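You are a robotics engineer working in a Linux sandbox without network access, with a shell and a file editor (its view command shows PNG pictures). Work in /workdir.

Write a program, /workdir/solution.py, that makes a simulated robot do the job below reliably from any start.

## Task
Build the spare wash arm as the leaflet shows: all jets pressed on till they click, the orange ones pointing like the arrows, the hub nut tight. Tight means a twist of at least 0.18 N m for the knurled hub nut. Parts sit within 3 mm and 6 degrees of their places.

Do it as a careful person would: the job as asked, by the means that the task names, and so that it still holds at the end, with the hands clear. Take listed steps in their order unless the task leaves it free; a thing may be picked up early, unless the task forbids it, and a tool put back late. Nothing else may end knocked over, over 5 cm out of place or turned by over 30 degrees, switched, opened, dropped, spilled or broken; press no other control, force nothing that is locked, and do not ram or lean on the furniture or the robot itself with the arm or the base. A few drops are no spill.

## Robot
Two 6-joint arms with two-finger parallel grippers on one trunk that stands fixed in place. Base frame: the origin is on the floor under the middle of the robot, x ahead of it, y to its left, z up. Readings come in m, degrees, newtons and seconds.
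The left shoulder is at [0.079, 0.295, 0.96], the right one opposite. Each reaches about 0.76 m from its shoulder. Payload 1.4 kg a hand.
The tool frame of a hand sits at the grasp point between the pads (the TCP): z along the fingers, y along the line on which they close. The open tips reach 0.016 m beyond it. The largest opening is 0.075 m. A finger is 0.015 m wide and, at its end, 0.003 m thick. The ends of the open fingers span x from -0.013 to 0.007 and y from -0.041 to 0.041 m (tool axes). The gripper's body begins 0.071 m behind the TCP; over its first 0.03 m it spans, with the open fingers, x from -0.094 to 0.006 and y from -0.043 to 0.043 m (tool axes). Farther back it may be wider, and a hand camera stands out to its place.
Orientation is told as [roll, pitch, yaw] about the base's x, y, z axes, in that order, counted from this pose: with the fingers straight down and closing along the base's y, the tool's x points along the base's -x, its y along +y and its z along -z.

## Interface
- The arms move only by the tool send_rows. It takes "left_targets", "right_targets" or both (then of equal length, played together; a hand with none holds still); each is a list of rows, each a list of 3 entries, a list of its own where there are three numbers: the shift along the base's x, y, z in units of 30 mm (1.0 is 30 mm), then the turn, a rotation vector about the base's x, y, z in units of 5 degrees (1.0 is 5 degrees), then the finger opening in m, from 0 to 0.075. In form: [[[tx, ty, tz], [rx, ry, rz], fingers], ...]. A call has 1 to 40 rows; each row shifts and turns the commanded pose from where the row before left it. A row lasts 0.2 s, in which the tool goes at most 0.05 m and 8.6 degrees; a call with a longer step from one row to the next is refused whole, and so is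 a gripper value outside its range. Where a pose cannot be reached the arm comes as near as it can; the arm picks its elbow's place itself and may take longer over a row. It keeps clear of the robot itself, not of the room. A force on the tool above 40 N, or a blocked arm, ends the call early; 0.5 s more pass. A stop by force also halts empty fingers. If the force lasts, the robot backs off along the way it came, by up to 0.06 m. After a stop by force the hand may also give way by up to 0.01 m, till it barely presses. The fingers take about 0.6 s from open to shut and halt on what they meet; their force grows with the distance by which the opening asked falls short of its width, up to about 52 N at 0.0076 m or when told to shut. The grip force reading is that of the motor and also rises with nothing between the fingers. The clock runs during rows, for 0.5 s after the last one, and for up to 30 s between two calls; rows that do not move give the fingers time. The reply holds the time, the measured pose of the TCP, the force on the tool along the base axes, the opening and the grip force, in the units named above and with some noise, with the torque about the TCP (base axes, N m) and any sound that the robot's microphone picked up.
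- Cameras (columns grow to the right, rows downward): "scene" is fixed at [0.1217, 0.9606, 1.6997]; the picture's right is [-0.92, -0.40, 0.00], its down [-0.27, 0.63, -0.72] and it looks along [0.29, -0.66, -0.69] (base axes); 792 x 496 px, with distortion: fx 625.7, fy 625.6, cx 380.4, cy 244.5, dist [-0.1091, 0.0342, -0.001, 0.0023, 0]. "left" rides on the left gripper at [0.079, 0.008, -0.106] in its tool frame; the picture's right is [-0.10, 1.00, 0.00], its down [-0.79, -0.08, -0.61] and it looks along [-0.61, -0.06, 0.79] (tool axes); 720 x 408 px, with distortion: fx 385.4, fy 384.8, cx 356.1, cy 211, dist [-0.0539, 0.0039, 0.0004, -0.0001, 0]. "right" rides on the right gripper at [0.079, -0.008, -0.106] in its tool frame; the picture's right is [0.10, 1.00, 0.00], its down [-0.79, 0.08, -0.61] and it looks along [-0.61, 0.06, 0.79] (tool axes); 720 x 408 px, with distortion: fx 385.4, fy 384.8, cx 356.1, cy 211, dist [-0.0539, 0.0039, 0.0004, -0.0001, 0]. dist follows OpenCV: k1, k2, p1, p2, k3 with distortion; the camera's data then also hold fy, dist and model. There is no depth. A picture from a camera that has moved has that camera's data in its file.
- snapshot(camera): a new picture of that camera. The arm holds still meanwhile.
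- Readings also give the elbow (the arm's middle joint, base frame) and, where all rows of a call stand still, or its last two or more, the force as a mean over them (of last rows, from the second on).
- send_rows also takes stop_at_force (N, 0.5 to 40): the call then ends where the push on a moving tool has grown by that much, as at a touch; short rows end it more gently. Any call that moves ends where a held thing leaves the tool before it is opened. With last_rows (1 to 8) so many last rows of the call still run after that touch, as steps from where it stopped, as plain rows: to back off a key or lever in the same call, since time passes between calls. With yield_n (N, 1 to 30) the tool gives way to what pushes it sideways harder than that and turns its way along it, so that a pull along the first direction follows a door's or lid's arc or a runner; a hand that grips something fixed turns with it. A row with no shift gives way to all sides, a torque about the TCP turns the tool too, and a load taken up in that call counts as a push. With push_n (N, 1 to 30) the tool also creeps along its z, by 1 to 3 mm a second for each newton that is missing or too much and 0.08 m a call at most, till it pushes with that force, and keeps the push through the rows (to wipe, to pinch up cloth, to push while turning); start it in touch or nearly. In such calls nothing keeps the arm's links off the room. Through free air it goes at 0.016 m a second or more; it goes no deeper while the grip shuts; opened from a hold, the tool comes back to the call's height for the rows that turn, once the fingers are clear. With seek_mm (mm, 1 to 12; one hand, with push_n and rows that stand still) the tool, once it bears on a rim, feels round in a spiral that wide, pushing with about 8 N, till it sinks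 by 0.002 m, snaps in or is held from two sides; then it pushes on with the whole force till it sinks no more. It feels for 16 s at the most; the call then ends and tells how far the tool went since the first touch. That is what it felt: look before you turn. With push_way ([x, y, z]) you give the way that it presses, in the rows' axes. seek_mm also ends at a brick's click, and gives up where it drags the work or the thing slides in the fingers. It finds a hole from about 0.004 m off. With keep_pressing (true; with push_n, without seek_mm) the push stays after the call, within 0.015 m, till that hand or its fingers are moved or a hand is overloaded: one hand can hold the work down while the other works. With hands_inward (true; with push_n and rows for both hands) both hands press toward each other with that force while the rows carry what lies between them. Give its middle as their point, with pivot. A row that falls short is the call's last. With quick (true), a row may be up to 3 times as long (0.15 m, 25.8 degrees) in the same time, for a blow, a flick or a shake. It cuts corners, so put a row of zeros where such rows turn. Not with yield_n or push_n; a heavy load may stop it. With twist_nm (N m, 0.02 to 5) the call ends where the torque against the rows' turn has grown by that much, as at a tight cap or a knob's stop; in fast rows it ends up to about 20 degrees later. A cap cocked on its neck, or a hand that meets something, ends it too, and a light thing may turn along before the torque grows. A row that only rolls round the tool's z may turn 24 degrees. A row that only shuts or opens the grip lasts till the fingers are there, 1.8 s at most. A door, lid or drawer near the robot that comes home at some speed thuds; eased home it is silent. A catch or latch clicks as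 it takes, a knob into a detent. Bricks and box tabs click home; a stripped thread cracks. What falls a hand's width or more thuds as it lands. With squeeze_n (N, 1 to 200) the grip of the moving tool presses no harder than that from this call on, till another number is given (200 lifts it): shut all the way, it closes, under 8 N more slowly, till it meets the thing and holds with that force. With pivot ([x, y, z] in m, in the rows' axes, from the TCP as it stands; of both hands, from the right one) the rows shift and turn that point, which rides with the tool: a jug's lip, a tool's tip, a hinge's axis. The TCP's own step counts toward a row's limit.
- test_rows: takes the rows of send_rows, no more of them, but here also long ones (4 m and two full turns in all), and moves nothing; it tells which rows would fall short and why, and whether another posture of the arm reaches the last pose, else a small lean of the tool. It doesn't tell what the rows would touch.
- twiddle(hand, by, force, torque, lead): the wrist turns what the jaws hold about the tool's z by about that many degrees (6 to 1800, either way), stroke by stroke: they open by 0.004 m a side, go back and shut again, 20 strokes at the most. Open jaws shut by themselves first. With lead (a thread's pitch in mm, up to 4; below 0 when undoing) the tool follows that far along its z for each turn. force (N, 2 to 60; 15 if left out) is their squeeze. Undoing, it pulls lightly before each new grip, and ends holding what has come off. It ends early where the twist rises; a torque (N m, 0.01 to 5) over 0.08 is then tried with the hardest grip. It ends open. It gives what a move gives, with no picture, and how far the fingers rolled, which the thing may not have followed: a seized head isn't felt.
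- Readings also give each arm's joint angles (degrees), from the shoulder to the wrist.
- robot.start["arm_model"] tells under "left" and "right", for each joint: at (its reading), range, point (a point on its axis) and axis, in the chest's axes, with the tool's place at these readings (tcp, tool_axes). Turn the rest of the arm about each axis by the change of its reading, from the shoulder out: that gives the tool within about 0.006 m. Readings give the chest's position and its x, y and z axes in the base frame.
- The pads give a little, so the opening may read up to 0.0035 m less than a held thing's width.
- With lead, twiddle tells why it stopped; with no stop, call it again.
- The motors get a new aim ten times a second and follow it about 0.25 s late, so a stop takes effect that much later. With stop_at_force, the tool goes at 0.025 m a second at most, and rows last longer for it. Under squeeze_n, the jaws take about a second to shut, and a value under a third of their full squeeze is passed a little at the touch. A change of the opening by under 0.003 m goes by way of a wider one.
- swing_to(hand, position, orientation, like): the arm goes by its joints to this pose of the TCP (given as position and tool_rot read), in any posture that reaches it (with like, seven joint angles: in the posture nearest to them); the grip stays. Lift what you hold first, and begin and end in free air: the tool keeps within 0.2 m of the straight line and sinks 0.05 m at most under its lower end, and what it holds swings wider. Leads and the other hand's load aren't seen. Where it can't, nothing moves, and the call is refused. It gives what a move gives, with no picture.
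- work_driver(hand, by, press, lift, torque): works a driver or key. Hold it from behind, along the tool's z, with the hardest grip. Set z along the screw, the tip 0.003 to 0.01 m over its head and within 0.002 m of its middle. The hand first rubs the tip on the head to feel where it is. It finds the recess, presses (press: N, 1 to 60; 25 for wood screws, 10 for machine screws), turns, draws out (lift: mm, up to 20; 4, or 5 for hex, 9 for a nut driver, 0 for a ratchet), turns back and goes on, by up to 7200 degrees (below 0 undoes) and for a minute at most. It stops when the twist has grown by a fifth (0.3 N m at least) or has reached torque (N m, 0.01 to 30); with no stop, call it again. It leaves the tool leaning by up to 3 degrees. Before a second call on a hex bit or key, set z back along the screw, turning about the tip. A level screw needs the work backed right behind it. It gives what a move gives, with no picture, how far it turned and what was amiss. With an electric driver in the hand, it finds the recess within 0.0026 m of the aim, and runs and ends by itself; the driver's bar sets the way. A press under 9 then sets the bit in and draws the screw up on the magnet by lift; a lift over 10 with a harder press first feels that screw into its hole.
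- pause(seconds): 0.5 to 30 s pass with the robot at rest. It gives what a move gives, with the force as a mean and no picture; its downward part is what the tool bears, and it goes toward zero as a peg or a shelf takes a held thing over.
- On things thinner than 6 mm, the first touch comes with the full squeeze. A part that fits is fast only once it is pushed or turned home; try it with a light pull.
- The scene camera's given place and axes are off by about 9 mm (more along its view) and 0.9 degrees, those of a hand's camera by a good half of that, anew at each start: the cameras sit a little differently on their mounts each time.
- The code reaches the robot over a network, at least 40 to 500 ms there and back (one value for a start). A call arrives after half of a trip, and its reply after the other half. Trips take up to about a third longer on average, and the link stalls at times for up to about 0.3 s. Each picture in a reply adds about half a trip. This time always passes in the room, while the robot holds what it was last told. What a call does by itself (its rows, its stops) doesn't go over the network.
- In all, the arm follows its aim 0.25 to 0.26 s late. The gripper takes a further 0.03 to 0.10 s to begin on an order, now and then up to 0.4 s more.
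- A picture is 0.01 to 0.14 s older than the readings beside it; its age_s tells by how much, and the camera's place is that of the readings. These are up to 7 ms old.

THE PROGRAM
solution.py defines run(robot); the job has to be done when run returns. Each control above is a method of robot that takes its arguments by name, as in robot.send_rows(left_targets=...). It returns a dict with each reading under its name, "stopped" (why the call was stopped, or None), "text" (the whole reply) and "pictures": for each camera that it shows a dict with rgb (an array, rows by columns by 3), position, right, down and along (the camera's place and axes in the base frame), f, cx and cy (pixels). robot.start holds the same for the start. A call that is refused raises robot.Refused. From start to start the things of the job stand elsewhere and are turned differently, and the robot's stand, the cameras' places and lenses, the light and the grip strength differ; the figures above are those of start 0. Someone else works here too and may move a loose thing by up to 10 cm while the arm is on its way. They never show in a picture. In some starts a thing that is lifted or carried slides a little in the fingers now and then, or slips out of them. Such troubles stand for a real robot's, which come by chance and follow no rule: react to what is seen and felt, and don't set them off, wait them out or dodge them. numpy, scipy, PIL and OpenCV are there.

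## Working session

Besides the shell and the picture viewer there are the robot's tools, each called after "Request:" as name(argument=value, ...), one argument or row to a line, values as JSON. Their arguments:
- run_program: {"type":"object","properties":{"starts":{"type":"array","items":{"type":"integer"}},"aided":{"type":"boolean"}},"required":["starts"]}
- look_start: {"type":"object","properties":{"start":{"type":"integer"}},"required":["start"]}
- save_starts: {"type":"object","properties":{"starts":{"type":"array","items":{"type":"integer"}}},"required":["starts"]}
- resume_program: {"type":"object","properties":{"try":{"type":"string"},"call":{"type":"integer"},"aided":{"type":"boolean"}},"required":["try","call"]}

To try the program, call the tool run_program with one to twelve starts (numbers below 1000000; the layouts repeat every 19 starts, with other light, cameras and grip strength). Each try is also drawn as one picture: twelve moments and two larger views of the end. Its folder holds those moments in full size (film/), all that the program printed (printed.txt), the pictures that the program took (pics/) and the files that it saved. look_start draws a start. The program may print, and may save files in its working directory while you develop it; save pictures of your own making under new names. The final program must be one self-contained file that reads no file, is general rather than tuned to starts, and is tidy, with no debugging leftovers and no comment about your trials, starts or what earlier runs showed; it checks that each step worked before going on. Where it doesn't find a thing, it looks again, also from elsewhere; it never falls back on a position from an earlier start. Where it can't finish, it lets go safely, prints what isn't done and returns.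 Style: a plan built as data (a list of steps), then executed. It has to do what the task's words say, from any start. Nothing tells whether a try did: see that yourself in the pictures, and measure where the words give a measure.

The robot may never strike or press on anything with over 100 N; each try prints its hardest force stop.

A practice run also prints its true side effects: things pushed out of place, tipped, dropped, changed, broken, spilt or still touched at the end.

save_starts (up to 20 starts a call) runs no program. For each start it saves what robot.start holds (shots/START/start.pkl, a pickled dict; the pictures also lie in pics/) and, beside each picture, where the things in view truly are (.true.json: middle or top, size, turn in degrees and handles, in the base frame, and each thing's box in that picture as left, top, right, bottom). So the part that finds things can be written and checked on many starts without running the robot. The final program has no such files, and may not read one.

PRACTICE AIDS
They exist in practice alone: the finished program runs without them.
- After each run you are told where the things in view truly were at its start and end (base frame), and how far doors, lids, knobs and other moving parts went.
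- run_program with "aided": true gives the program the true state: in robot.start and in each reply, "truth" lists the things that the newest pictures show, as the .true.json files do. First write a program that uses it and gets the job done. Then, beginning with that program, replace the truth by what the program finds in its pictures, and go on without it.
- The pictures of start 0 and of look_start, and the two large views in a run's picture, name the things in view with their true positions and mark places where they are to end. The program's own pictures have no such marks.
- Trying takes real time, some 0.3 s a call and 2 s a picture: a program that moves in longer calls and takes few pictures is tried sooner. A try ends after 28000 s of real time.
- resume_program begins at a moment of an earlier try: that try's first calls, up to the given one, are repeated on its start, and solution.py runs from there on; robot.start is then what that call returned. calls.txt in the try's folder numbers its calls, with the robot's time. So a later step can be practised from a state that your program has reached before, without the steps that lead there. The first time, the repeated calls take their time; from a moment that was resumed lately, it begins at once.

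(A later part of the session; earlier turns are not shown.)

```bash
cd /workdir/dev; cat p4_arm.py p5_belief.py p6_hand.py p6a_parts.py
```

```text
# ---------------------------------------------------------------- the arm's geometry

FINGERS_DOWN = np.diag([-1.0, 1.0, -1.0])
LEAST_FOLD = np.radians(24)  # an elbow straighter than this follows its command badly


def turns(axis, angles):
    """Rotations about one axis, one for each angle."""
    cross = np.cross(np.eye(3), axis)
    angles = np.asarray(angles, float)[..., None, None]
    return np.eye(3) + np.sin(angles) * cross + (1 - np.cos(angles)) * (cross @ cross)


def tool_axes(yaw, tilt):
    """Fingers down, leaned forward about their closing line by tilt, then turned by yaw."""
    return turns(UP, yaw) @ turns((0, -1, 0), tilt) @ FINGERS_DOWN


def read_pose(reply, side):
    roll, pitch, yaw = np.radians(reply[side + "_tool_rot"])
    return pose(reply[side + "_position"], rot((0, 0, yaw)) @ rot((0, pitch, 0)) @ rot((roll, 0, 0)) @ FINGERS_DOWN)


def angle_about(axis, start, end):
    return np.arctan2(np.cross(start, end) @ axis, np.sum(start * end, axis=-1) - (start @ axis) * (end @ axis))


class Linkage:
    """An arm that swivels, bends at three parallel joints, and has a crossed pair of joints at its wrist."""

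    def __init__(self, start, side):
        model = start["arm_model"][side]
        chest = np.array(start["chest position"])
        real = [i for i, axis in enumerate(model["axis"]) if any(axis)]
        self.rest, self.limits = np.radians(model["at"])[real], np.radians(model["range"])[real]
        self.axes, self.points = unit(np.array(model["axis"], float)[real]), np.array(model["point"])[real] + chest
        self.tool = pose(np.array(model["tcp"]) + chest, cv2.Rodrigues(cv2.Rodrigues(np.array(model["tool_axes"]).T)[0])[0])
        self.foot, self.outward = self.points[0], np.cross(self.axes[1], UP)
        self.wrist = self.points[5] + self.axes[5] * ((self.points[4] - self.points[5]) @ self.axes[5])
        in_plane = (np.vstack([self.points[1:4], self.wrist]) - self.foot) @ (self.outward + 1j * UP)
        self.shoulder, (self.upper, self.lower, self.hand) = in_plane[0], np.diff(in_plane)
        self.limits[2, 0] = self.rest[2] + np.angle(self.lower / self.upper) + LEAST_FOLD

    def forward(self, joints):
        """The tool's pose, and for each joint the tool's step (in its own axes) per radian."""
        chain, twists = np.eye(4), []
        for axis, point, angle in zip(self.axes, self.points, joints - self.rest):
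            now = chain[:3, :3] @ axis
            twists.append(np.r_[np.cross(apply(chain, point), now), now])
            turn = rot(axis * angle)
            chain = chain @ pose(point - turn @ point, turn)
        tool = chain @ self.tool
        return tool, carry_spread(tool) @ np.array(twists).T

    def inverse(self, tools):
        """The joints for any number of tool poses; beyond the reach the elbow comes out bent the wrong way."""
        axes = self.axes
        wrist = tools[..., :3, :3] @ apply(inv(self.tool), self.wrist) + tools[..., :3, 3] - self.foot
        swivel = angle_about(UP, self.outward, wrist)
        whole = turns(UP, -swivel) @ tools[..., :3, :3] @ self.tool[:3, :3].T
        bend = angle_about(axes[1], axes[5], whole @ axes[5])
        whole = turns(axes[1], -bend) @ whole
        sway = angle_about(axes[4], axes[5], whole @ axes[5])
        roll = angle_about(axes[5], axes[4], turns(axes[4], -sway) @ whole @ axes[4])
        span = np.hypot(wrist[..., 0], wrist[..., 1]) + 1j * wrist[..., 2] - self.hand * np.exp(-1j * bend) - self.shoulder
        upper, lower = abs(self.upper), abs(self.lower)
        cosine = (np.abs(span) ** 2 - upper ** 2 - lower ** 2) / (2 * upper * lower)
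        fold = np.arccos(np.clip(cosine, -1, 1)) - np.maximum(cosine - 1, 0)
        first = wrap(np.angle(self.upper) - np.angle(span) + np.angle(upper + lower * np.exp(-1j * fold)))
        second = fold + np.angle(self.lower / self.upper)
        joints = self.rest + np.stack([swivel * axes[0, 2], first, second, bend - first - second, sway, roll], axis=-1)
        joints[..., 5] = wrap(joints[..., 5])
        return joints

    def room(self, joints):
        """How far each posture is from the nearest limit."""
        return np.minimum(joints - self.limits[:, 0], self.limits[:, 1] - joints).min(axis=-1)


# ---------------------------------------------------------------- where the hands, the board and the wash arm truly are

class Belief:
    """A Kalman filter over the errors of both arms' readings and the places of the board and the wash arm.

    An arm's numbers: joint offsets, backlash, sag under its weight, joint errors that fade as it moves on,
    and a last small step of the tool.
    """

    SLOTS = {"left": np.arange(0, 27), "right": np.arange(27, 54), "board": np.arange(54, 58), "wash": np.array([58, 59, 56, 60])}
    ARM_GUESS = np.radians([0] * 6 + [-0.17, -0.04, 0, 0, -0.08, -0.04] + [-0.5, 0, -0.4] + [0] * 12)
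    ARM_DOUBT = np.r_[np.radians([1.8] * 6 + [0.07] * 6 + [0.4] * 3 + [0.07] * 6), [0.001] * 3, np.radians([0.3] * 3)]
    FADING, BACKLASH, PIXEL_TRUST = np.arange(15, 21), np.radians(0.17), 0.1

    def __init__(self, linkages):
        self.linkages = linkages
        self.mean = np.r_[self.ARM_GUESS, self.ARM_GUESS, np.zeros(7)]
        self.covariance = np.diag(np.r_[self.ARM_DOUBT, self.ARM_DOUBT, np.zeros(7)] ** 2)
        self.joints = {side: linkage.rest for side, linkage in linkages.items()}
        self.play = {side: np.zeros(6) for side in linkages}

    def moved(self, side, joints):
        change = joints - self.joints[side]
        self.joints[side], self.play[side] = joints, np.clip(self.play[side] + change / self.BACKLASH, -1, 1)
        kept, slots = np.exp(-np.abs(change).max() / np.radians(10)), self.SLOTS[side][self.FADING]
        self.mean[slots] *= kept
        self.covariance[slots] *= kept
        self.covariance[:, slots] *= kept
        self.covariance[slots, slots] += (1 - kept ** 2) * self.ARM_DOUBT[self.FADING] ** 2

    def joint_errors(self, side, joints, play):
        """The matrix that turns an arm's numbers into its joints' errors."""
        tool, twists = self.linkages[side].forward(joints)
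        levers = tool[2, :3] @ twists[:3] / 0.3
        return np.hstack([np.eye(6), np.diag(play), np.diag(levers)[:, 1:4], np.eye(6)])

    def tool(self, side, mean=None):
        """The tool's true pose, and its step for a change of each number."""
        numbers = (self.mean if mean is None else mean)[self.SLOTS[side]]
        errors = self.joint_errors(side, self.joints[side], self.play[side])
        tool, twists = self.linkages[side].forward(self.joints[side] + errors @ numbers[:21])
        slopes = np.zeros((6, len(self.mean)))
        slopes[:, self.SLOTS[side]] = np.hstack([twists @ errors, np.eye(6)])
        return tool @ nudge(numbers[21:]), slopes

    def true_joints(self, side, tools):
        return self.linkages[side].inverse(tools @ inv(nudge(self.mean[self.SLOTS[side][21:]])))

    def tool_at(self, side, true_joints):
        return self.linkages[side].forward(true_joints)[0] @ nudge(self.mean[self.SLOTS[side][21:]])

    def offsets(self, side):
        """How far the joints truly stand beyond their readings, about."""
        return self.joint_errors(side, self.joints[side], np.zeros(6)) @ self.mean[self.SLOTS[side][:21]]

    def readings_for(self, side, tools):
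        """The joint readings along a path of true tool poses that starts where the arm stands."""
        numbers, before, play, path = self.mean[self.SLOTS[side][:21]], self.joints[side], self.play[side], []
        for true in self.true_joints(side, np.array(tools)):
            joints = true - self.joint_errors(side, true, play) @ numbers
            play = np.clip(play + (joints - before) / (2 * self.BACKLASH), -1, 1)
            before = true - self.joint_errors(side, joints, play) @ numbers
            path.append(before)

    def thing(self, name, mean=None):
        """The pose of the board or the wash arm, and its step for a change of each number."""
        place = flat_pose(*(self.mean if mean is None else mean)[self.SLOTS[name]])
        slopes = np.zeros((6, len(self.mean)))
        slopes[:3, self.SLOTS[name][:3]], slopes[5, self.SLOTS[name][3]] = place[:3, :3].T, 1
        return place, slopes

    def put(self, name, x, y, yaw):
        self.mean[self.SLOTS[name][[0, 1, 3]]] = x, y, yaw

    def loosen(self, name, shift, turn_degrees, height=0.0):
        slots = self.SLOTS[name]
        self.covariance[slots, slots] += np.array([shift, shift, height, np.radians(turn_degrees)]) ** 2

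    def expect(self, side, mount, name, mean=None):
        """Where a hand's camera should see a thing, and that place's step for a change of each number."""
        (tool, tool_slopes), (thing, thing_slopes) = self.tool(side, mean), self.thing(name, mean)
        return inv(tool @ mount) @ thing, thing_slopes - carry_spread(inv(tool) @ thing) @ tool_slopes

    def learn(self, side, mount, name, fit):
        information, mean = self.PIXEL_TRUST * fit.information, self.mean
        for _ in range(3):
            place, slopes = self.expect(side, mount, name, mean)
            gain = self.covariance @ slopes.T @ np.linalg.inv(np.eye(6) + information @ slopes @ self.covariance @ slopes.T)
            mean = self.mean + gain @ (information @ (gap(place, fit.place) + slopes @ (mean - self.mean)) + self.PIXEL_TRUST * fit.tug)
        covariance = self.covariance - gain @ information @ slopes @ self.covariance
        self.mean, self.covariance = mean, (covariance + covariance.T) / 2


# ---------------------------------------------------------------- moving a hand and looking with it

class Trouble(Exception):
    """A step did not work this time."""


def between(start, end, shares):
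    """Poses along the straight way from one pose to another."""
    turn = rot_vector(start[:3, :3].T @ end[:3, :3])
    return [pose(start[:3, 3] + share * (end[:3, 3] - start[:3, 3]), start[:3, :3] @ rot(share * turn)) for share in shares]


def row_count(start, end, stride, degrees=6.0):
    step = gap(start, end)
    return int(max(np.linalg.norm(step[:3]) / stride, np.degrees(np.linalg.norm(step[3:])) / degrees)) + 1


# A held part: its kind, its place in the tool's axes as last seen, and that place as it was grasped.
Load = namedtuple("Load", "kind place grasped")


class Hand:
    """One arm. Its joints stay behind their command by their friction, so each is led by that much."""

    SLACK = np.radians([0.25, 0.82, 0.41, 0.36, 0.36, 0.36])
    SCATTER = np.radians([0.12, 0.18, 0.24, 0.2, 0.13, 0.15])
    LEAST_STEP = np.radians(0.25)
    HELD_FAST, HELD_LOOSELY = spread((0.001, 0.0005, 0.001), (1, 1.5, 1)), spread((0.003, 0.0006, 0.003), (2, 9, 2))

    def __init__(self, robot, side, belief):
        self.robot, self.side, self.belief, self.linkage = robot, side, belief, belief.linkages[side]
        self.sign = 1 if side == "left" else -1
        self.aim, self.opening, self.snaps = self.linkage.tool, WIDEST, 0
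        self.told_mount = inv(self.linkage.tool) @ Picture(robot.start["pictures"][side]).told
        self.mount, self.load, self.parked = self.told_mount, None, False
        self.take(robot.start)

    @property
    def joints(self):
        return self.belief.joints[self.side]

    @property
    def tool(self):
        return self.belief.tool(self.side)[0]

    @property
    def push(self):
        """The force with which the hand presses down."""
        return self.reply[self.side + "_ft_force"][2]

    @property
    def twist(self):
        """The torque with which the hand turns clockwise, as seen from above."""
        return self.reply[self.side + "_wrist_torque"][2]

    def joints_for(self, tools):
        return self.belief.true_joints(self.side, tools) - self.belief.offsets(self.side)

    def listen(self, reply):
        heard = " ".join(line for line in reply["text"].splitlines() if line.startswith("heard"))
        self.snaps += "snap" in heard or "click" in heard
        return reply

    def take(self, reply):
        self.reply, self.width = self.listen(reply), reply[self.side + "_grip_width"]
        self.belief.moved(self.side, self.linkage.inverse(read_pose(reply, self.side)))
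        return reply

    def send(self, aims, **options):
        """Plays commanded poses as rows; tells whether they ran to their end."""
        rows, before, whole = [], self.aim, True
        for aim in aims:
            count = row_count(before, aim, 0.048, 8.3)
            shift, turn = aim[:3, 3] - before[:3, 3], np.degrees(rot_vector(aim[:3, :3] @ before[:3, :3].T))
            rows += [[(shift / 0.03 / count).tolist(), (turn / 5 / count).tolist(), float(self.opening)]] * count
            before = aim
        while rows and whole:
            reply = self.take(self.robot.send_rows(**{self.side + "_targets": rows[:40]}, **options))
            rows, whole = rows[40:], not reply["stopped"] and "short by" not in reply["text"]
        self.aim, self.parked = before if whole else read_pose(self.reply, self.side), False
        if self.load and self.width < self.load.kind.radius:
            name, self.load = self.load.kind.name, None
            raise Trouble(f"the {name} slipped out of the fingers")
        return whole

    def lead(self, path, free=True):
        """Takes the joints through these readings; in free air, corrects the remembered command by where they come to rest."""
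        aims, at = [], self.joints
        for joints in path:
            way = np.sign(joints - at) * (np.abs(joints - at) > np.radians(0.04))
            if not aims:
                aims.append(at + self.SLACK * way)
            aims.append(joints + self.SLACK * way)
            at = np.where(way == 0, at, joints)
        if not self.send([self.linkage.forward(aim)[0] for aim in aims + aims[-1:]]):
            raise Trouble("the arm was stopped on its way")
        if free:
            miss = (path[-1] - self.joints) * np.abs(way)
            share = np.clip(np.abs(miss).max() / np.radians(2), 0.3, 1)
            self.aim = self.linkage.forward(aims[-1] - share * miss)[0]

    def follow(self, tools, free=True):
        self.lead(self.belief.readings_for(self.side, tools), free)

    def line(self, goal, stride=0.012, free=True):
        start = self.tool
        count = row_count(start, goal, stride, 5.0) + 1
        self.follow(between(start, goal, np.arange(1, count + 1) / count), free)

    def trim(self, goal, point, weights, free=True):
        """Moves a point of the tool toward its goal with only those joints that gain more than they scatter."""
        tool = self.tool
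        scale = np.diag(weights) @ np.kron(np.eye(2), tool[:3, :3]) @ carry_spread(pose(point))
        error, slopes = scale @ gap(tool, goal), scale @ self.linkage.forward(self.joints)[1]
        options = []
        for choice in range(1, 64):
            moving = np.flatnonzero([choice >> j & 1 for j in range(6)])
            some = slopes[:, moving]
            step = np.linalg.solve(some.T @ some + 2e-4 * np.eye(len(moving)), some.T @ error)
            step = np.sign(step) * np.maximum(np.abs(step), self.LEAST_STEP)
            options.append((np.sum((error - some @ step) ** 2) + np.sum((some * self.SCATTER[moving]) ** 2), moving, step))
        _, moving, step = min(options, key=lambda option: option[0])
        joints = self.joints.copy()
        joints[moving] += step - np.sign(step) * np.radians(0.08)
        self.lead([joints], free)

    def lean_on(self, depth):
        """Sets the command deeper, straight down; the soft joints make a push of that."""
        down = read_pose(self.reply, self.side)[:3, :3] @ self.tool[2, :3] * -depth
        count = int(abs(depth) / 0.006) + 1
        self.send([shifted(self.aim, down * min(row / count, 1)) for row in range(1, count + 3)])

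    def roll(self, degrees, per_row, **options):
        """Turns the last joint alone, clockwise as seen from above; tells whether it turned all the way."""
        count = int(abs(degrees) / per_row) + 1
        return self.send([self.aim @ flat_pose(0, 0, 0, np.radians(degrees) * min(row / count, 1)) for row in range(1, count + 2)], **options)

    def relax(self):
        """Takes all force off."""
        self.send(between(self.aim, read_pose(self.reply, self.side), (0.5, 1, 1)))

    def grip(self, opening):
        self.opening = opening
        self.send([self.aim] * 3)

    def picture(self):
        """A new picture."""
        picture = Picture(self.listen(self.robot.snapshot(camera=self.side))["pictures"][self.side])
        self.belief.moved(self.side, self.linkage.inverse(picture.told @ inv(self.told_mount)))
        return picture

    def find_fingers(self):
        """Measures where the camera truly sits on the hand, by the outline of the fingers."""
        expected = inv(self.told_mount)
        carry = carry_spread(expected)
        return seek_outline(self.picture(), lambda eye: finger_edges(self.width), expected, carry @ spread(0.005, 0.35) @ carry.T)

    def find_load(self, picture):
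        """Measures how the held part sits in the fingers; tells whether it was made out."""
        kind, _, grasped = self.load
        carry = carry_spread(pose(-UP * kind.height / 2)) @ np.kron(np.eye(2), grasped[:3, :3].T)
        spin = spread(0, (0, 0, 5 if kind is DRIVE_JET else 0))
        fits = [seek_outline(picture, partial(part_edges, kind), inv(self.mount) @ grasped, carry @ doubt @ carry.T + spin)
                for doubt in (self.HELD_FAST, self.HELD_LOOSELY)]
        fit = fits[1] if fits[1].support > fits[0].support + 0.08 else fits[0]
        if fit.support > 0.4:
            self.load = Load(kind, self.mount @ fit.place, grasped)
        return fit.support > 0.4


# ---------------------------------------------------------------- finding loose parts

# The ranges of log(red / green), log(blue / green) and log(green) within which a colour may be a part's.
SHADES = {
    "blue": ((-2, -0.15), (0.17, 2), (0, 6)), "orange": ((0.15, 1.4), (-3, -0.5), (3.3, 6)),
    "red": ((0.55, 3), (-0.75, 0.3), (0, 6)), "yellow": ((-0.15, 0.25), (-3, -0.48), (4.3, 6)),
    "white": ((-0.15, 0.12), (-0.16, 0.15), (4.95, 6)), "black": ((-0.3, 0.22), (-0.17, 0.3), (0, 5.15)),
}
CELL = 0.0025

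Sighting = namedtuple("Sighting", "kind stance place score")


def has_shade(colours, tone):
    red, green, blue = np.moveaxis(np.log(np.maximum(colours, 0) + 4), -1, 0)
    return np.all([(low < value) & (value < high) for value, (low, high) in zip((red - green, blue - green, green), SHADES[tone])], axis=0)


def blobs(view, kind):
    """The places in a top view that stand out on nearly all sides like a kind of part, the clearest first."""
    colours, shown, points = view
    radii = np.hypot(*np.mgrid[-14:15, -14:15]) * CELL

    def mean_over(inner, outer):
        kernel = ((radii >= inner) & (radii <= outer)).astype(np.float32)
        total, share = (cv2.filter2D(layer.astype(np.float32), -1, kernel / kernel.sum(), borderType=cv2.BORDER_CONSTANT)
                        for layer in (colours * shown[..., None], shown))
        return total / np.maximum(share, 0.01)[..., None], share

    def tone_of(means):
        return channels(means) @ TONES[kind.tone]

    inside, share = mean_over(kind.bore + 0.001 if kind.bore else 0, kind.radius - 0.001)
    patch, patch_share = mean_over(0, 0.004)
    tone = np.where(patch_share > 0.5, tone_of(patch), np.nan)
    around = np.sort([np.roll(tone, np.rint(step[:2] / CELL).astype(int), (0, 1)) for step in circle(kind.radius + 0.012, 12)[0]], axis=0)
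    counted = np.maximum(np.sum(np.isfinite(around), axis=0) - 3, 0)
    standing_out = tone_of(inside) - np.take_along_axis(around, counted[None], axis=0)[0] > (8 if kind is COLLAR else 12)
    likely = standing_out & has_shade(inside, kind.tone) & (share > 0.7)
    contrast = ((tone_of(inside) - tone_of(mean_over(kind.radius + 0.002, kind.radius + 0.008)[0])) * likely).astype(np.float32)
    peaks = (contrast > 6) & (contrast == cv2.dilate(contrast, (radii < kind.radius + 0.008).astype(np.uint8)))
    return points[peaks][np.argsort(-contrast[peaks])]


@lru_cache(maxsize=None)
def stances(kind):
    """The ways that a part may lie: a name, how likely it is, its doubt in degrees, and the turns to try."""
    ways = np.radians(np.arange(0, 360, 30))
    spins = turns(UP, ways if kind is DRIVE_JET else [0])
    free = 12 if kind is DRIVE_JET else 0.1
    leans = [rot(0.42 * np.array([np.cos(way), np.sin(way), 0])) for way in ways[::2]]
    result = [("flat", 1.0, (0.3, 0.3, free), list(turns(UP, np.radians(np.arange(0, 360, 10))) if kind is DRIVE_JET else spins)),
              ("leaning", 0.95, (10, 10, free), [a @ b for a in leans for b in spins])]
    if not kind.bore:
        rolls = turns(UP, np.radians([75, 180, -75] if kind is DRIVE_JET else [0]))
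        result += [("lying", 0.9, (12, 8 if kind is DRIVE_JET else 1, free),
                    [a @ rot((0, np.pi / 2, 0)) @ b for a in turns(UP, ways) for b in rolls]),
                   ("upturned", 0.87, (0.3, 0.3, free), [rot((np.pi, 0, 0)) @ spin for spin in spins])]
    return result


def half_height(kind, matrix):
    return kind.radius * np.sin(lean_of(matrix)) + kind.height / 2 * abs(matrix[2, 2])


def middle_of(kind, place):
    return apply(place, UP * kind.height / 2)


def colours_round(picture, place, radius, height, least=9):
    """The colours on a circle round a part's axis; black if too little of it is in view."""
    pixels = picture.project(apply(place, circle(radius, 16)[0] + UP * height))
    pixels = pixels[picture.shows(pixels)]
    return picture.colours(pixels) if len(pixels) >= least else np.zeros((1, 3))


def ends_agree(picture, place):
    """Whether the end of a jet that shows is the one it is taken for; None if no end shows."""
    rise = unit(inv(place)[:3, 3] - UP * ROUND_JET.height / 2)[2]
    inner, outer = (np.median(colours_round(picture, place, radius, ROUND_JET.height * (rise > 0)).max(axis=1)) for radius in (0.0038, 0.0075))
    return None if abs(rise) < 0.3 or outer < 5 else bool(inner < 0.62 * outer) == bool(rise < 0)


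def looks_right(picture, kind, place):
    """How well the colours agree with a part at a place (in the camera's axes), from 0 to 1."""
    if kind.bore:
        face = colours_round(picture, place, (kind.radius + kind.bore) / 2, kind.height * (inv(place)[2, 3] > 0))
        return float(has_shade(face, kind.tone).mean() > 0.6)
    if has_shade(colours_round(picture, place, 0.006, kind.height / 2), kind.tone).mean() < 0.35:
        return 0.0
    return {True: 1.0, None: 0.97, False: 0.8}[ends_agree(picture, place)]


def rests_right(kind, stance, place, height_at):
    """How well the ground bears a part that lies so, from 0 to 1."""
    middle = middle_of(kind, place)
    under = height_at(middle + circle(kind.radius * (1.1 if stance == "leaning" else 0.7), 12)[0])
    if stance == "leaning":
        return 1.0 if np.ptp(under) > 0.003 and lean_of(place) > 0.12 else 0.75
    level = middle[2] - half_height(kind, place)
    return 1.0 if under.max() < level + 0.003 and height_at(middle, 0.003) > level - 0.003 else 0.75


def make_out(picture, kind, point, height_at, before=None):
    """How a part lies that is seen toward a point; None if there is none. An earlier sighting of it is tried first."""
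    eye, view, model = picture.camera[:3, 3], inv(picture.camera), partial(part_edges, kind)
    pixels_per_metre = picture.focal[0] / apply(view, point)[2]
    levels = np.unique(height_at(point + circle(kind.radius + 0.01, 12)[0]))
    best = Sighting(kind, None, None, 0.0)
    as_before = [(stance, 1.05 * liking, doubt, [before.place[:3, :3]]) for stance, liking, doubt, _ in stances(kind)
                 if before and before.stance == stance]
    for stance, liking, turn_doubt, matrices in as_before + stances(kind):
        if best.score > (0.86 if len(levels) > 1 or stance == "flat" else 0.6 if stance == "leaning" else 0.72):
            continue
        for level in levels[:1] if stance == "leaning" else levels:
            middles = [eye + (point - eye) * (level + half_height(kind, matrix) - eye[2]) / (point[2] - eye[2]) for matrix in matrices]
            guesses = [view @ pose(middle - matrix[:, 2] * kind.height / 2, matrix) for middle, matrix in zip(middles, matrices)]
            slid = slide_outline(picture, model, guesses, 0.011 * pixels_per_metre, 1 if pixels_per_metre < 1700 else 2)
            for start, guess in slid[:4 if stance == "lying" else 2]:
                axes = np.kron(np.eye(2), (picture.camera @ guess)[:3, :3].T)
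                covariance = axes @ spread((0.008, 0.008, 0.003 if stance == "leaning" else 0.0007), 0) @ axes.T
                fit = fit_outline(picture, model, start, guess, covariance + spread(0, turn_doubt), (5, 3, 2, 2))
                place, seen = picture.camera @ fit.place, fit.count / len(model(inv(fit.place)[:3, 3]))
                score = liking * fit.support * min(0.3 + seen, 1) / (1 + (fit.strain / 5) ** 4)
                if score > best.score:
                    score *= looks_right(picture, kind, fit.place) * rests_right(kind, stance, place, height_at)
                    best = max(best, Sighting(kind, stance, place, score), key=lambda sighting: sighting.score)
    return best if best.score > 0.5 else None
```

```bash
cd /workdir/dev; cat p7_bench.py p8_ways.py
```

```text
# ---------------------------------------------------------------- finding the board and the wash arm

def top_view(picture, plane, xs, ys):
    """The colours on a grid in a plane, where they are in view, and each cell's place."""
    points = apply(plane, np.stack(np.meshgrid(xs, ys, 0, indexing="ij"), axis=-1)[:, :, 0])
    seen = apply(inv(picture.camera), points.reshape(-1, 3))
    pixels = picture.project(seen)
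    shown = picture.shows(pixels) & (seen[:, 2] > 0.05)
    return picture.colours(pixels.reshape(points.shape[:2] + (2,))), shown.reshape(points.shape[:2]), points


def match_shape(likeness, points, corners):
    """The place and yaw at which a flat shape covers the most of a top view's likeness."""
    cell = points[1, 0, 0] - points[0, 0, 0]
    half, found = int(np.linalg.norm(corners, axis=1).max() / cell) + 1, []
    for yaw in np.radians(np.arange(-180, 0, 3)):
        shape = np.zeros((2 * half + 1,) * 2, np.float32)
        turned = corners @ rot((0, 0, yaw))[:2, :2].T / cell + half
        cv2.fillConvexPoly(shape, np.rint(turned[:, ::-1]).astype(np.int32), 1)
        cover = cv2.filter2D(likeness.astype(np.float32), -1, shape, borderType=cv2.BORDER_CONSTANT) / shape.sum()
        _, score, _, (column, row) = cv2.minMaxLoc(cover)
        found.append((score, *points[row, column, :2], yaw))
    return max(found)


class Bench:
    """What is known of the things on the table."""

    def __init__(self, robot):
        self.belief = Belief({side: Linkage(robot.start, side) for side in ("left", "right")})
        self.hands = [Hand(robot, side, self.belief) for side in ("left", "right")]
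        self.belief.mean[Belief.SLOTS["board"][2]] = TABLE_HEIGHT
        self.belief.loosen("board", 0, 0, height=0.02)
        self.found, self.arrow_votes, self.mounted, self.loose = set(), 0.0, [], []

    @property
    def board(self):
        return self.belief.thing("board")[0]

    @property
    def wash(self):
        return self.belief.thing("wash")[0]

    @property
    def sense(self):
        return 1 if self.arrow_votes >= 0 else -1

    def model(self, name):
        return board_edges if name == "board" else partial(wash_edges, sense=self.sense, mounted=self.mounted)

    def fit(self, hand, picture, name):
        expected, slopes = self.belief.expect(hand.side, hand.mount, name)
        return seek_outline(picture, self.model(name), expected, slopes @ self.belief.covariance @ slopes.T + spread(0.0003, 0.05))

    def accept(self, hand, picture, name, fit):
        self.belief.learn(hand.side, hand.mount, name, fit)
        picture.camera = hand.tool @ hand.mount
        picture.made_out.add(name)

    def follow_up(self, hand, picture, name):
        """Learns from the board or the wash arm, if the picture shows it about where it should be."""
        fit = self.fit(hand, picture, name)
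        if fit.support > (0.62 if fit.strain < 3 else 0.7) and fit.count > 25:
            self.accept(hand, picture, name, fit)
        return name in picture.made_out

    def search(self, hand, picture, name):
        """Looks all over a picture for the board or the wash arm."""
        plane = pose(UP * (self.board[2, 3] + (DECK / 2 if name == "wash" else 0)))
        colours, shown, points = top_view(picture, plane, np.arange(0.15, 1.0, 0.005), np.arange(-0.65, 0.65, 0.005))
        red, green, blue = np.moveaxis(colours + 4, -1, 0)
        greenness = 2 * green / (red + blue)
        if name == "board":
            likeness, corners = np.where((greenness > 1.12) & (green > red), 1, -0.4), BOARD_CORNERS
        else:
            on_board = np.all(np.abs(apply(inv(self.board), points)[..., :2]) < BOARD_HALF, axis=-1)
            likeness, corners = np.where((greenness < 1.12) & (blue > 0.8 * red), on_board, -1), WASH_CORNERS
        score, x, y, yaw = match_shape(likeness * shown, points, corners)
        kept = self.belief.mean.copy(), self.belief.covariance.copy()
        self.belief.loosen(name, 0.02, 3)
        fits = []
        for way in (yaw, yaw + np.pi)[:2 if self.mounted else 1]:
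            self.belief.put(name, x, y, way)
            fits.append((self.fit(hand, picture, name), way))
        fit, way = max(fits, key=lambda item: item[0].support)
        if score > 0.15 and fit.support > 0.75 and fit.count > 90:
            self.belief.put(name, x, y, way)
            self.accept(hand, picture, name, fit)
            self.found.add(name)
        else:
            self.belief.mean, self.belief.covariance = kept

    def height_at(self, points, margin=0.0):
        """The height of the table, the board or the wash arm's deck under some points."""
        along, across = np.abs(apply(inv(self.wash), points)[..., :2]).T
        on_deck = (along < 0.2 + margin) & (across < blade_width(along) + margin)
        return np.where(on_deck, self.board[2, 3] + DECK, ground(self.board, points, margin))

    def parts(self, kind=None):
        """The loose parts, with their places in the base's axes."""
        return [part._replace(place=self.board @ part.place) for part in self.loose if kind in (None, part.kind)]

    def forget(self, part):
        """Drops the loose parts that are noted where this one lies."""
        middle = middle_of(part.kind, inv(self.board) @ part.place)
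        self.loose = [other for other in self.loose if np.linalg.norm((middle_of(other.kind, other.place) - middle)[:2]) >
                      0.7 * (part.kind.radius + other.kind.radius)]

    def note(self, part):
        """Notes a loose part, in place of the least sure of its kind where there would be too many."""
        self.forget(part)
        same = [other for other in self.loose if other.kind is part.kind]
        if same and len(same) >= self.wanted(part.kind):
            weakest = min(same, key=lambda other: other.score)
            if part.score < min(weakest.score, 0.7):
                return
            self.loose = [other for other in self.loose if other is not weakest]
        self.loose.append(part._replace(place=inv(self.board) @ part.place))

    def wanted(self, kind):
        return STOCK[kind] - sum(other is kind for other, _ in self.mounted)

    def take_stock(self, picture, on_deck=False):
        """Brings the list of loose parts up to date with a picture."""
        for hull in wash_hulls(self.mounted)[int(on_deck):]:
            picture.cover(apply(inv(picture.camera) @ self.wash, hull), 1)
        eye, plane = picture.camera[:3, 3], shifted(self.board, UP * 0.008)
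        colours, shown, points = top_view(picture, plane, np.arange(-0.55, 0.55, CELL), np.arange(-0.25, 0.22, CELL))
        shown &= unit(eye - points)[..., 2] > 0.6
        if not shown.any():
            return
        window = np.ix_(*(np.convolve(shown.any(axis=axis), np.ones(19), "same") > 0 for axis in (1, 0)))

        def apart(part, point):
            middle = middle_of(part.kind, part.place)
            return np.linalg.norm(eye + (middle - eye) * (point[2] - eye[2]) / (middle[2] - eye[2]) - point)

        def in_plain_view(part):
            pixels = picture.project(apply(inv(picture.camera) @ part.place, part_hull(part.kind)))
            return picture.shows(pixels, 12).all() and unit(eye - part.place[:3, 3])[2] > 0.7

        for kind in filter(self.wanted, STOCK):
            spots = blobs((colours[window], shown[window], points[window]), kind)[:STOCK[kind] + 2]
            for part in filter(in_plain_view, self.parts(kind)):
                if not any(apart(part, spot) < 0.012 for spot in spots):
                    self.forget(part)
            for spot in spots:
                near = [part for part in self.parts() if apart(part, spot) < (0.008 if part.kind is kind else part.kind.radius + 0.005)]
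                surest = max([part.score for part in near], default=0)
                if surest < 0.72 and not any(part.kind.bore and not kind.bore for part in near):
                    sighting = make_out(picture, kind, spot, self.height_at)
                    if sighting and sighting.score > surest:
                        self.note(sighting)

    def read_arrows(self, picture):
        """Adds up on which side the arrows' heads show."""
        for x in (-ARROW_X, ARROW_X):
            wings = [(x + across, -np.sign(x) * sense * 0.0032, DECK) for sense in (1, -1) for across in (-0.0048, 0.0048)]
            pixels = picture.project(apply(inv(picture.camera) @ self.wash, wings))
            if picture.shows(pixels).all():
                self.arrow_votes += channels(picture.colours(pixels)) @ TONES["orange"] @ (1, 1, -1, -1)

    def look(self, hand):
        """Takes a picture and learns from the held part, the board and the wash arm in it."""
        picture = hand.picture()
        for hull in finger_hulls(hand.width):
            picture.cover(apply(inv(hand.mount), hull))
        picture.camera, picture.made_out = hand.tool @ hand.mount, set()
        if hand.load:
            if hand.find_load(picture):
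                picture.made_out.add("load")
            picture.cover(apply(inv(hand.mount) @ hand.load.place, part_hull(hand.load.kind)))
        self.belief.loosen("wash", 0.0002, 0.06)
        for name in ("board", "wash"):
            if name in self.found:
                self.follow_up(hand, picture, name)
            elif name == "board" or "board" in self.found:
                self.search(hand, picture, name)
        if "wash" in picture.made_out:
            self.read_arrows(picture)
        return picture

    def watch(self, hand):
        """Looks where the wash arm must show."""
        picture = self.look(hand)
        if "wash" not in picture.made_out:
            self.belief.loosen("wash", 0.008, 3)
            if not self.follow_up(hand, picture, "wash"):
                self.found.discard("wash")
                raise Trouble("the wash arm is not where it was")
        return picture

    def inspect(self, picture, kind, seat):
        """The step from a seat to the part that is seen on it; None if there is none."""
        expected = inv(picture.camera) @ self.wash @ seat
        if kind.bore:
            stem = [circle(HUB_RADIUS + 0.001, 12)[0] + UP * z for z in (kind.height, max(HUB_TOP - seat[2, 3], kind.height))]
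            picture.cover(apply(expected, np.vstack(stem)))
        doubt = spread((0.0008, 0.0008, 0.004), (1, 1, 8 if kind is DRIVE_JET else 0.1))
        fit = seek_outline(picture, partial(part_edges, kind), expected, doubt)
        return gap(expected, fit.place) if fit.support > 0.45 and fit.strain < 4 and looks_right(picture, kind, fit.place) else None


# ---------------------------------------------------------------- room to move

YAWS, TILTS = np.radians(np.arange(0, 360, 10)), np.radians(np.arange(-30, 55, 5))
AXES = tool_axes(YAWS[:, None], TILTS[None, :])


def poses(matrices, positions):
    result = np.zeros(np.broadcast_shapes(np.shape(matrices)[:-2], np.shape(positions)[:-1]) + (4, 4))
    result[..., :3, :3], result[..., :3, 3], result[..., 3, 3] = matrices, positions, 1
    return result


def hand_points(openings, load=None):
    """Balls that cover a hand and its load, as rows of a middle (in the tool's axes) and a radius; a set for each opening."""
    lines = [np.linspace(a, b, 3)[:2] for line in (FINGER_OUTER, FINGER_PAD, FINGER_BACK) for a, b in zip(line, line[1:])]
    finger = np.vstack(lines + [FINGER_OUTER[-1], FINGER_BACK[-1]])
    fingers = np.vstack([finger_points(finger, side, 0) for side in (-1, 1)])
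    body = [(x, y, z, 0.01) for x in (-0.094, -0.06, -0.027, 0.006) for y in (-0.043, 0, 0.043) for z in (-0.071, -0.1)]
    camera = [(0.079, 0, -0.106, 0.032), (0.04, 0, -0.115, 0.02)]
    held = apply(load.place, part_hull(load.kind)[::2]) if load else np.empty((0, 3))
    balls = np.vstack([np.c_[fingers, 0.06 * (TIP - fingers[:, 2])], body, camera, np.c_[held, np.zeros(len(held))]])
    parting = np.zeros_like(balls)
    parting[:len(fingers), 1] = np.sign(fingers[:, 1]) / 2
    return balls + np.reshape(openings, (-1, 1, 1)) * parting


def part_posts(kind, place):
    """Upright posts that cover a part, as rows of x, y, radius and the height of the top."""
    middle = middle_of(kind, place)
    posts = [(*middle[:2], kind.radius + 0.003 * np.sin(lean_of(place)), middle[2] + half_height(kind, place))]
    if kind is DRIVE_JET:
        nozzle = apply(place, (0.0155, 0, 0.0115))
        posts.append((*nozzle[:2], 0.0065, nozzle[2] + 0.005))
    return posts


def wash_posts(wash, mounted):
    along = np.linspace(-0.187, 0.187, 23)
    posts = [(x, blade_width(x), DECK) for x in along] + [(0, HUB_RADIUS, HUB_TOP)]
    posts += [(x, PEG_RADIUS, PEG_TOP) for x in INNER_PEGS + OUTER_PEGS]
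    posts = [(*apply(wash, (x, 0, 0))[:2], radius, wash[2, 3] + top) for x, radius, top in posts]
    return posts + [post for kind, seat in mounted for post in part_posts(kind, wash @ seat)]


class Room:
    """The board, the table and what stands on them, as things to keep clear of."""

    def __init__(self, board, posts):
        self.board, self.posts = board, np.array(posts).reshape(-1, 4)

    def clearance(self, tools, balls):
        """For each tool pose, how far the balls stay from the ground, and how far from everything else."""
        points = balls[..., :3] @ np.swapaxes(tools[:, :3, :3], 1, 2) + tools[:, None, :3, 3]
        radii = balls[0, :, 3]
        floor = (points[..., 2] - ground(self.board, points, 0.002) - radii).min(axis=1)
        local = apply(inv(self.board), points)
        rest = (np.minimum(BOARD_HALF[1] + 0.02 - local[..., 1], BOARD_HALF[0] + 0.3 - np.abs(local[..., 0])) - radii).min(axis=1)
        for x, y, radius, top in self.posts:
            near = np.flatnonzero(np.hypot(tools[:, 0, 3] - x, tools[:, 1, 3] - y) < 0.2)
            if len(near):
                beside = np.hypot(points[near, :, 0] - x, points[near, :, 1] - y) - radius
                rest[near] = np.minimum(rest[near], (np.maximum(beside, points[near, :, 2] - top + 0.004) - radii).min(axis=1))
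        return floor, rest


def room_on(bench, but=None, wash=None):
    """The room that the bench leaves; one loose part may be left out, and the wash arm be thought elsewhere."""
    posts = wash_posts(bench.wash if wash is None else wash, bench.mounted) if "wash" in bench.found else []
    for part in bench.parts():
        if but is None or np.linalg.norm(part.place[:3, 3] - but.place[:3, 3]) > 0.012:
            posts += part_posts(part.kind, part.place)
    if "wash" not in bench.found:
        posts += [(*apply(bench.board, (x, 0, 0))[:2], 0.19, bench.board[2, 3] + HUB_TOP) for x in (-0.1, 0, 0.1)]
    return Room(bench.board, posts)


def shortfall(hand, tools):
    """How far these tool poses are from lying well within the arm's reach, in radians of its joints."""
    wrist = np.linalg.norm((tools[..., :3, 3] - 0.25 * tools[..., :3, 2] - hand.linkage.foot)[..., :2], axis=-1)
    return np.maximum(np.maximum(0.07 - hand.linkage.room(hand.joints_for(tools)), 3 * (0.17 - wrist)), 0)


def raised(hand, tool, height):
    """A pose over another one, drawn in toward the shoulder as far as the reach demands."""
    inward = unit((hand.linkage.foot - tool[:3, 3]) * (1, 1, 0))
    options = poses(tool[:3, :3], tool[:3, 3] + UP * max(height - tool[2, 3], 0) + np.outer(np.arange(0, 0.12, 0.005), inward))
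    return options[np.argmin(shortfall(hand, options))]


def swing(hand, start, end):
    """Poses along the way that takes the joints evenly from one pose to another."""
    first, last = hand.belief.true_joints(hand.side, np.array([start, end]))
    count = max(row_count(start, end, 0.03), int(np.degrees(np.abs(last - first).max()) / 6) + 1) + 1
    shares = np.arange(1, count + 1) / count
    shares = 0.6 * shares + 0.4 * (1 - np.cos(np.pi * shares)) / 2
    return [hand.belief.tool_at(hand.side, first + share * (last - first)) for share in shares]


def route(hand, room, goal):
    """The lowest way to a pose that keeps clear of everything."""
    start, balls = hand.tool, hand_points(max(hand.width, hand.opening), hand.load)

    def clearance(tools):
        return np.minimum(*room.clearance(np.array(tools), balls)).min()

    direct = swing(hand, start, goal)
    if clearance(direct) > np.clip(clearance([start, goal]) - 0.002, 0.01, 0.02):
        return direct
    for height in room.board[2, 3] + np.array([0.05, 0.07, 0.09, 0.11, 0.14, 0.18]):
        over_start, over_goal = raised(hand, start, height), raised(hand, goal, height)
        across = [over_start] + swing(hand, over_start, over_goal)
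        if clearance(across) > 0.02:
            break
    up, down = row_count(start, over_start, 0.02), row_count(over_goal, goal, 0.015)
    return between(start, over_start, np.arange(1, up) / up) + across + between(over_goal, goal, np.arange(1, down + 1) / down)


def view_pose(hand, point, distance, lowest):
    """A reachable pose from which the camera sees a point, as steeply as may be, in the part of its picture that is free."""
    sight = hand.mount[:3, :3] @ unit(np.array([0, -0.3, 1]))
    tools = poses(AXES, point - AXES @ (hand.mount[:3, 3] + distance * sight)).reshape(-1, 4, 4)
    slant = np.arccos(-tools[:, 2, :3] @ sight)
    turn = np.abs(wrap(np.arctan2(-tools[:, 0, 1], tools[:, 1, 1]) - np.arctan2(*(point - hand.linkage.foot)[1::-1]) / 2))
    cost = 30 * shortfall(hand, tools) + 100 * np.maximum(lowest - tools[:, 2, 3], 0) + np.maximum(slant, 0.2) + 0.4 * turn
    return raised(hand, tools[np.argmin(cost)], lowest)
```

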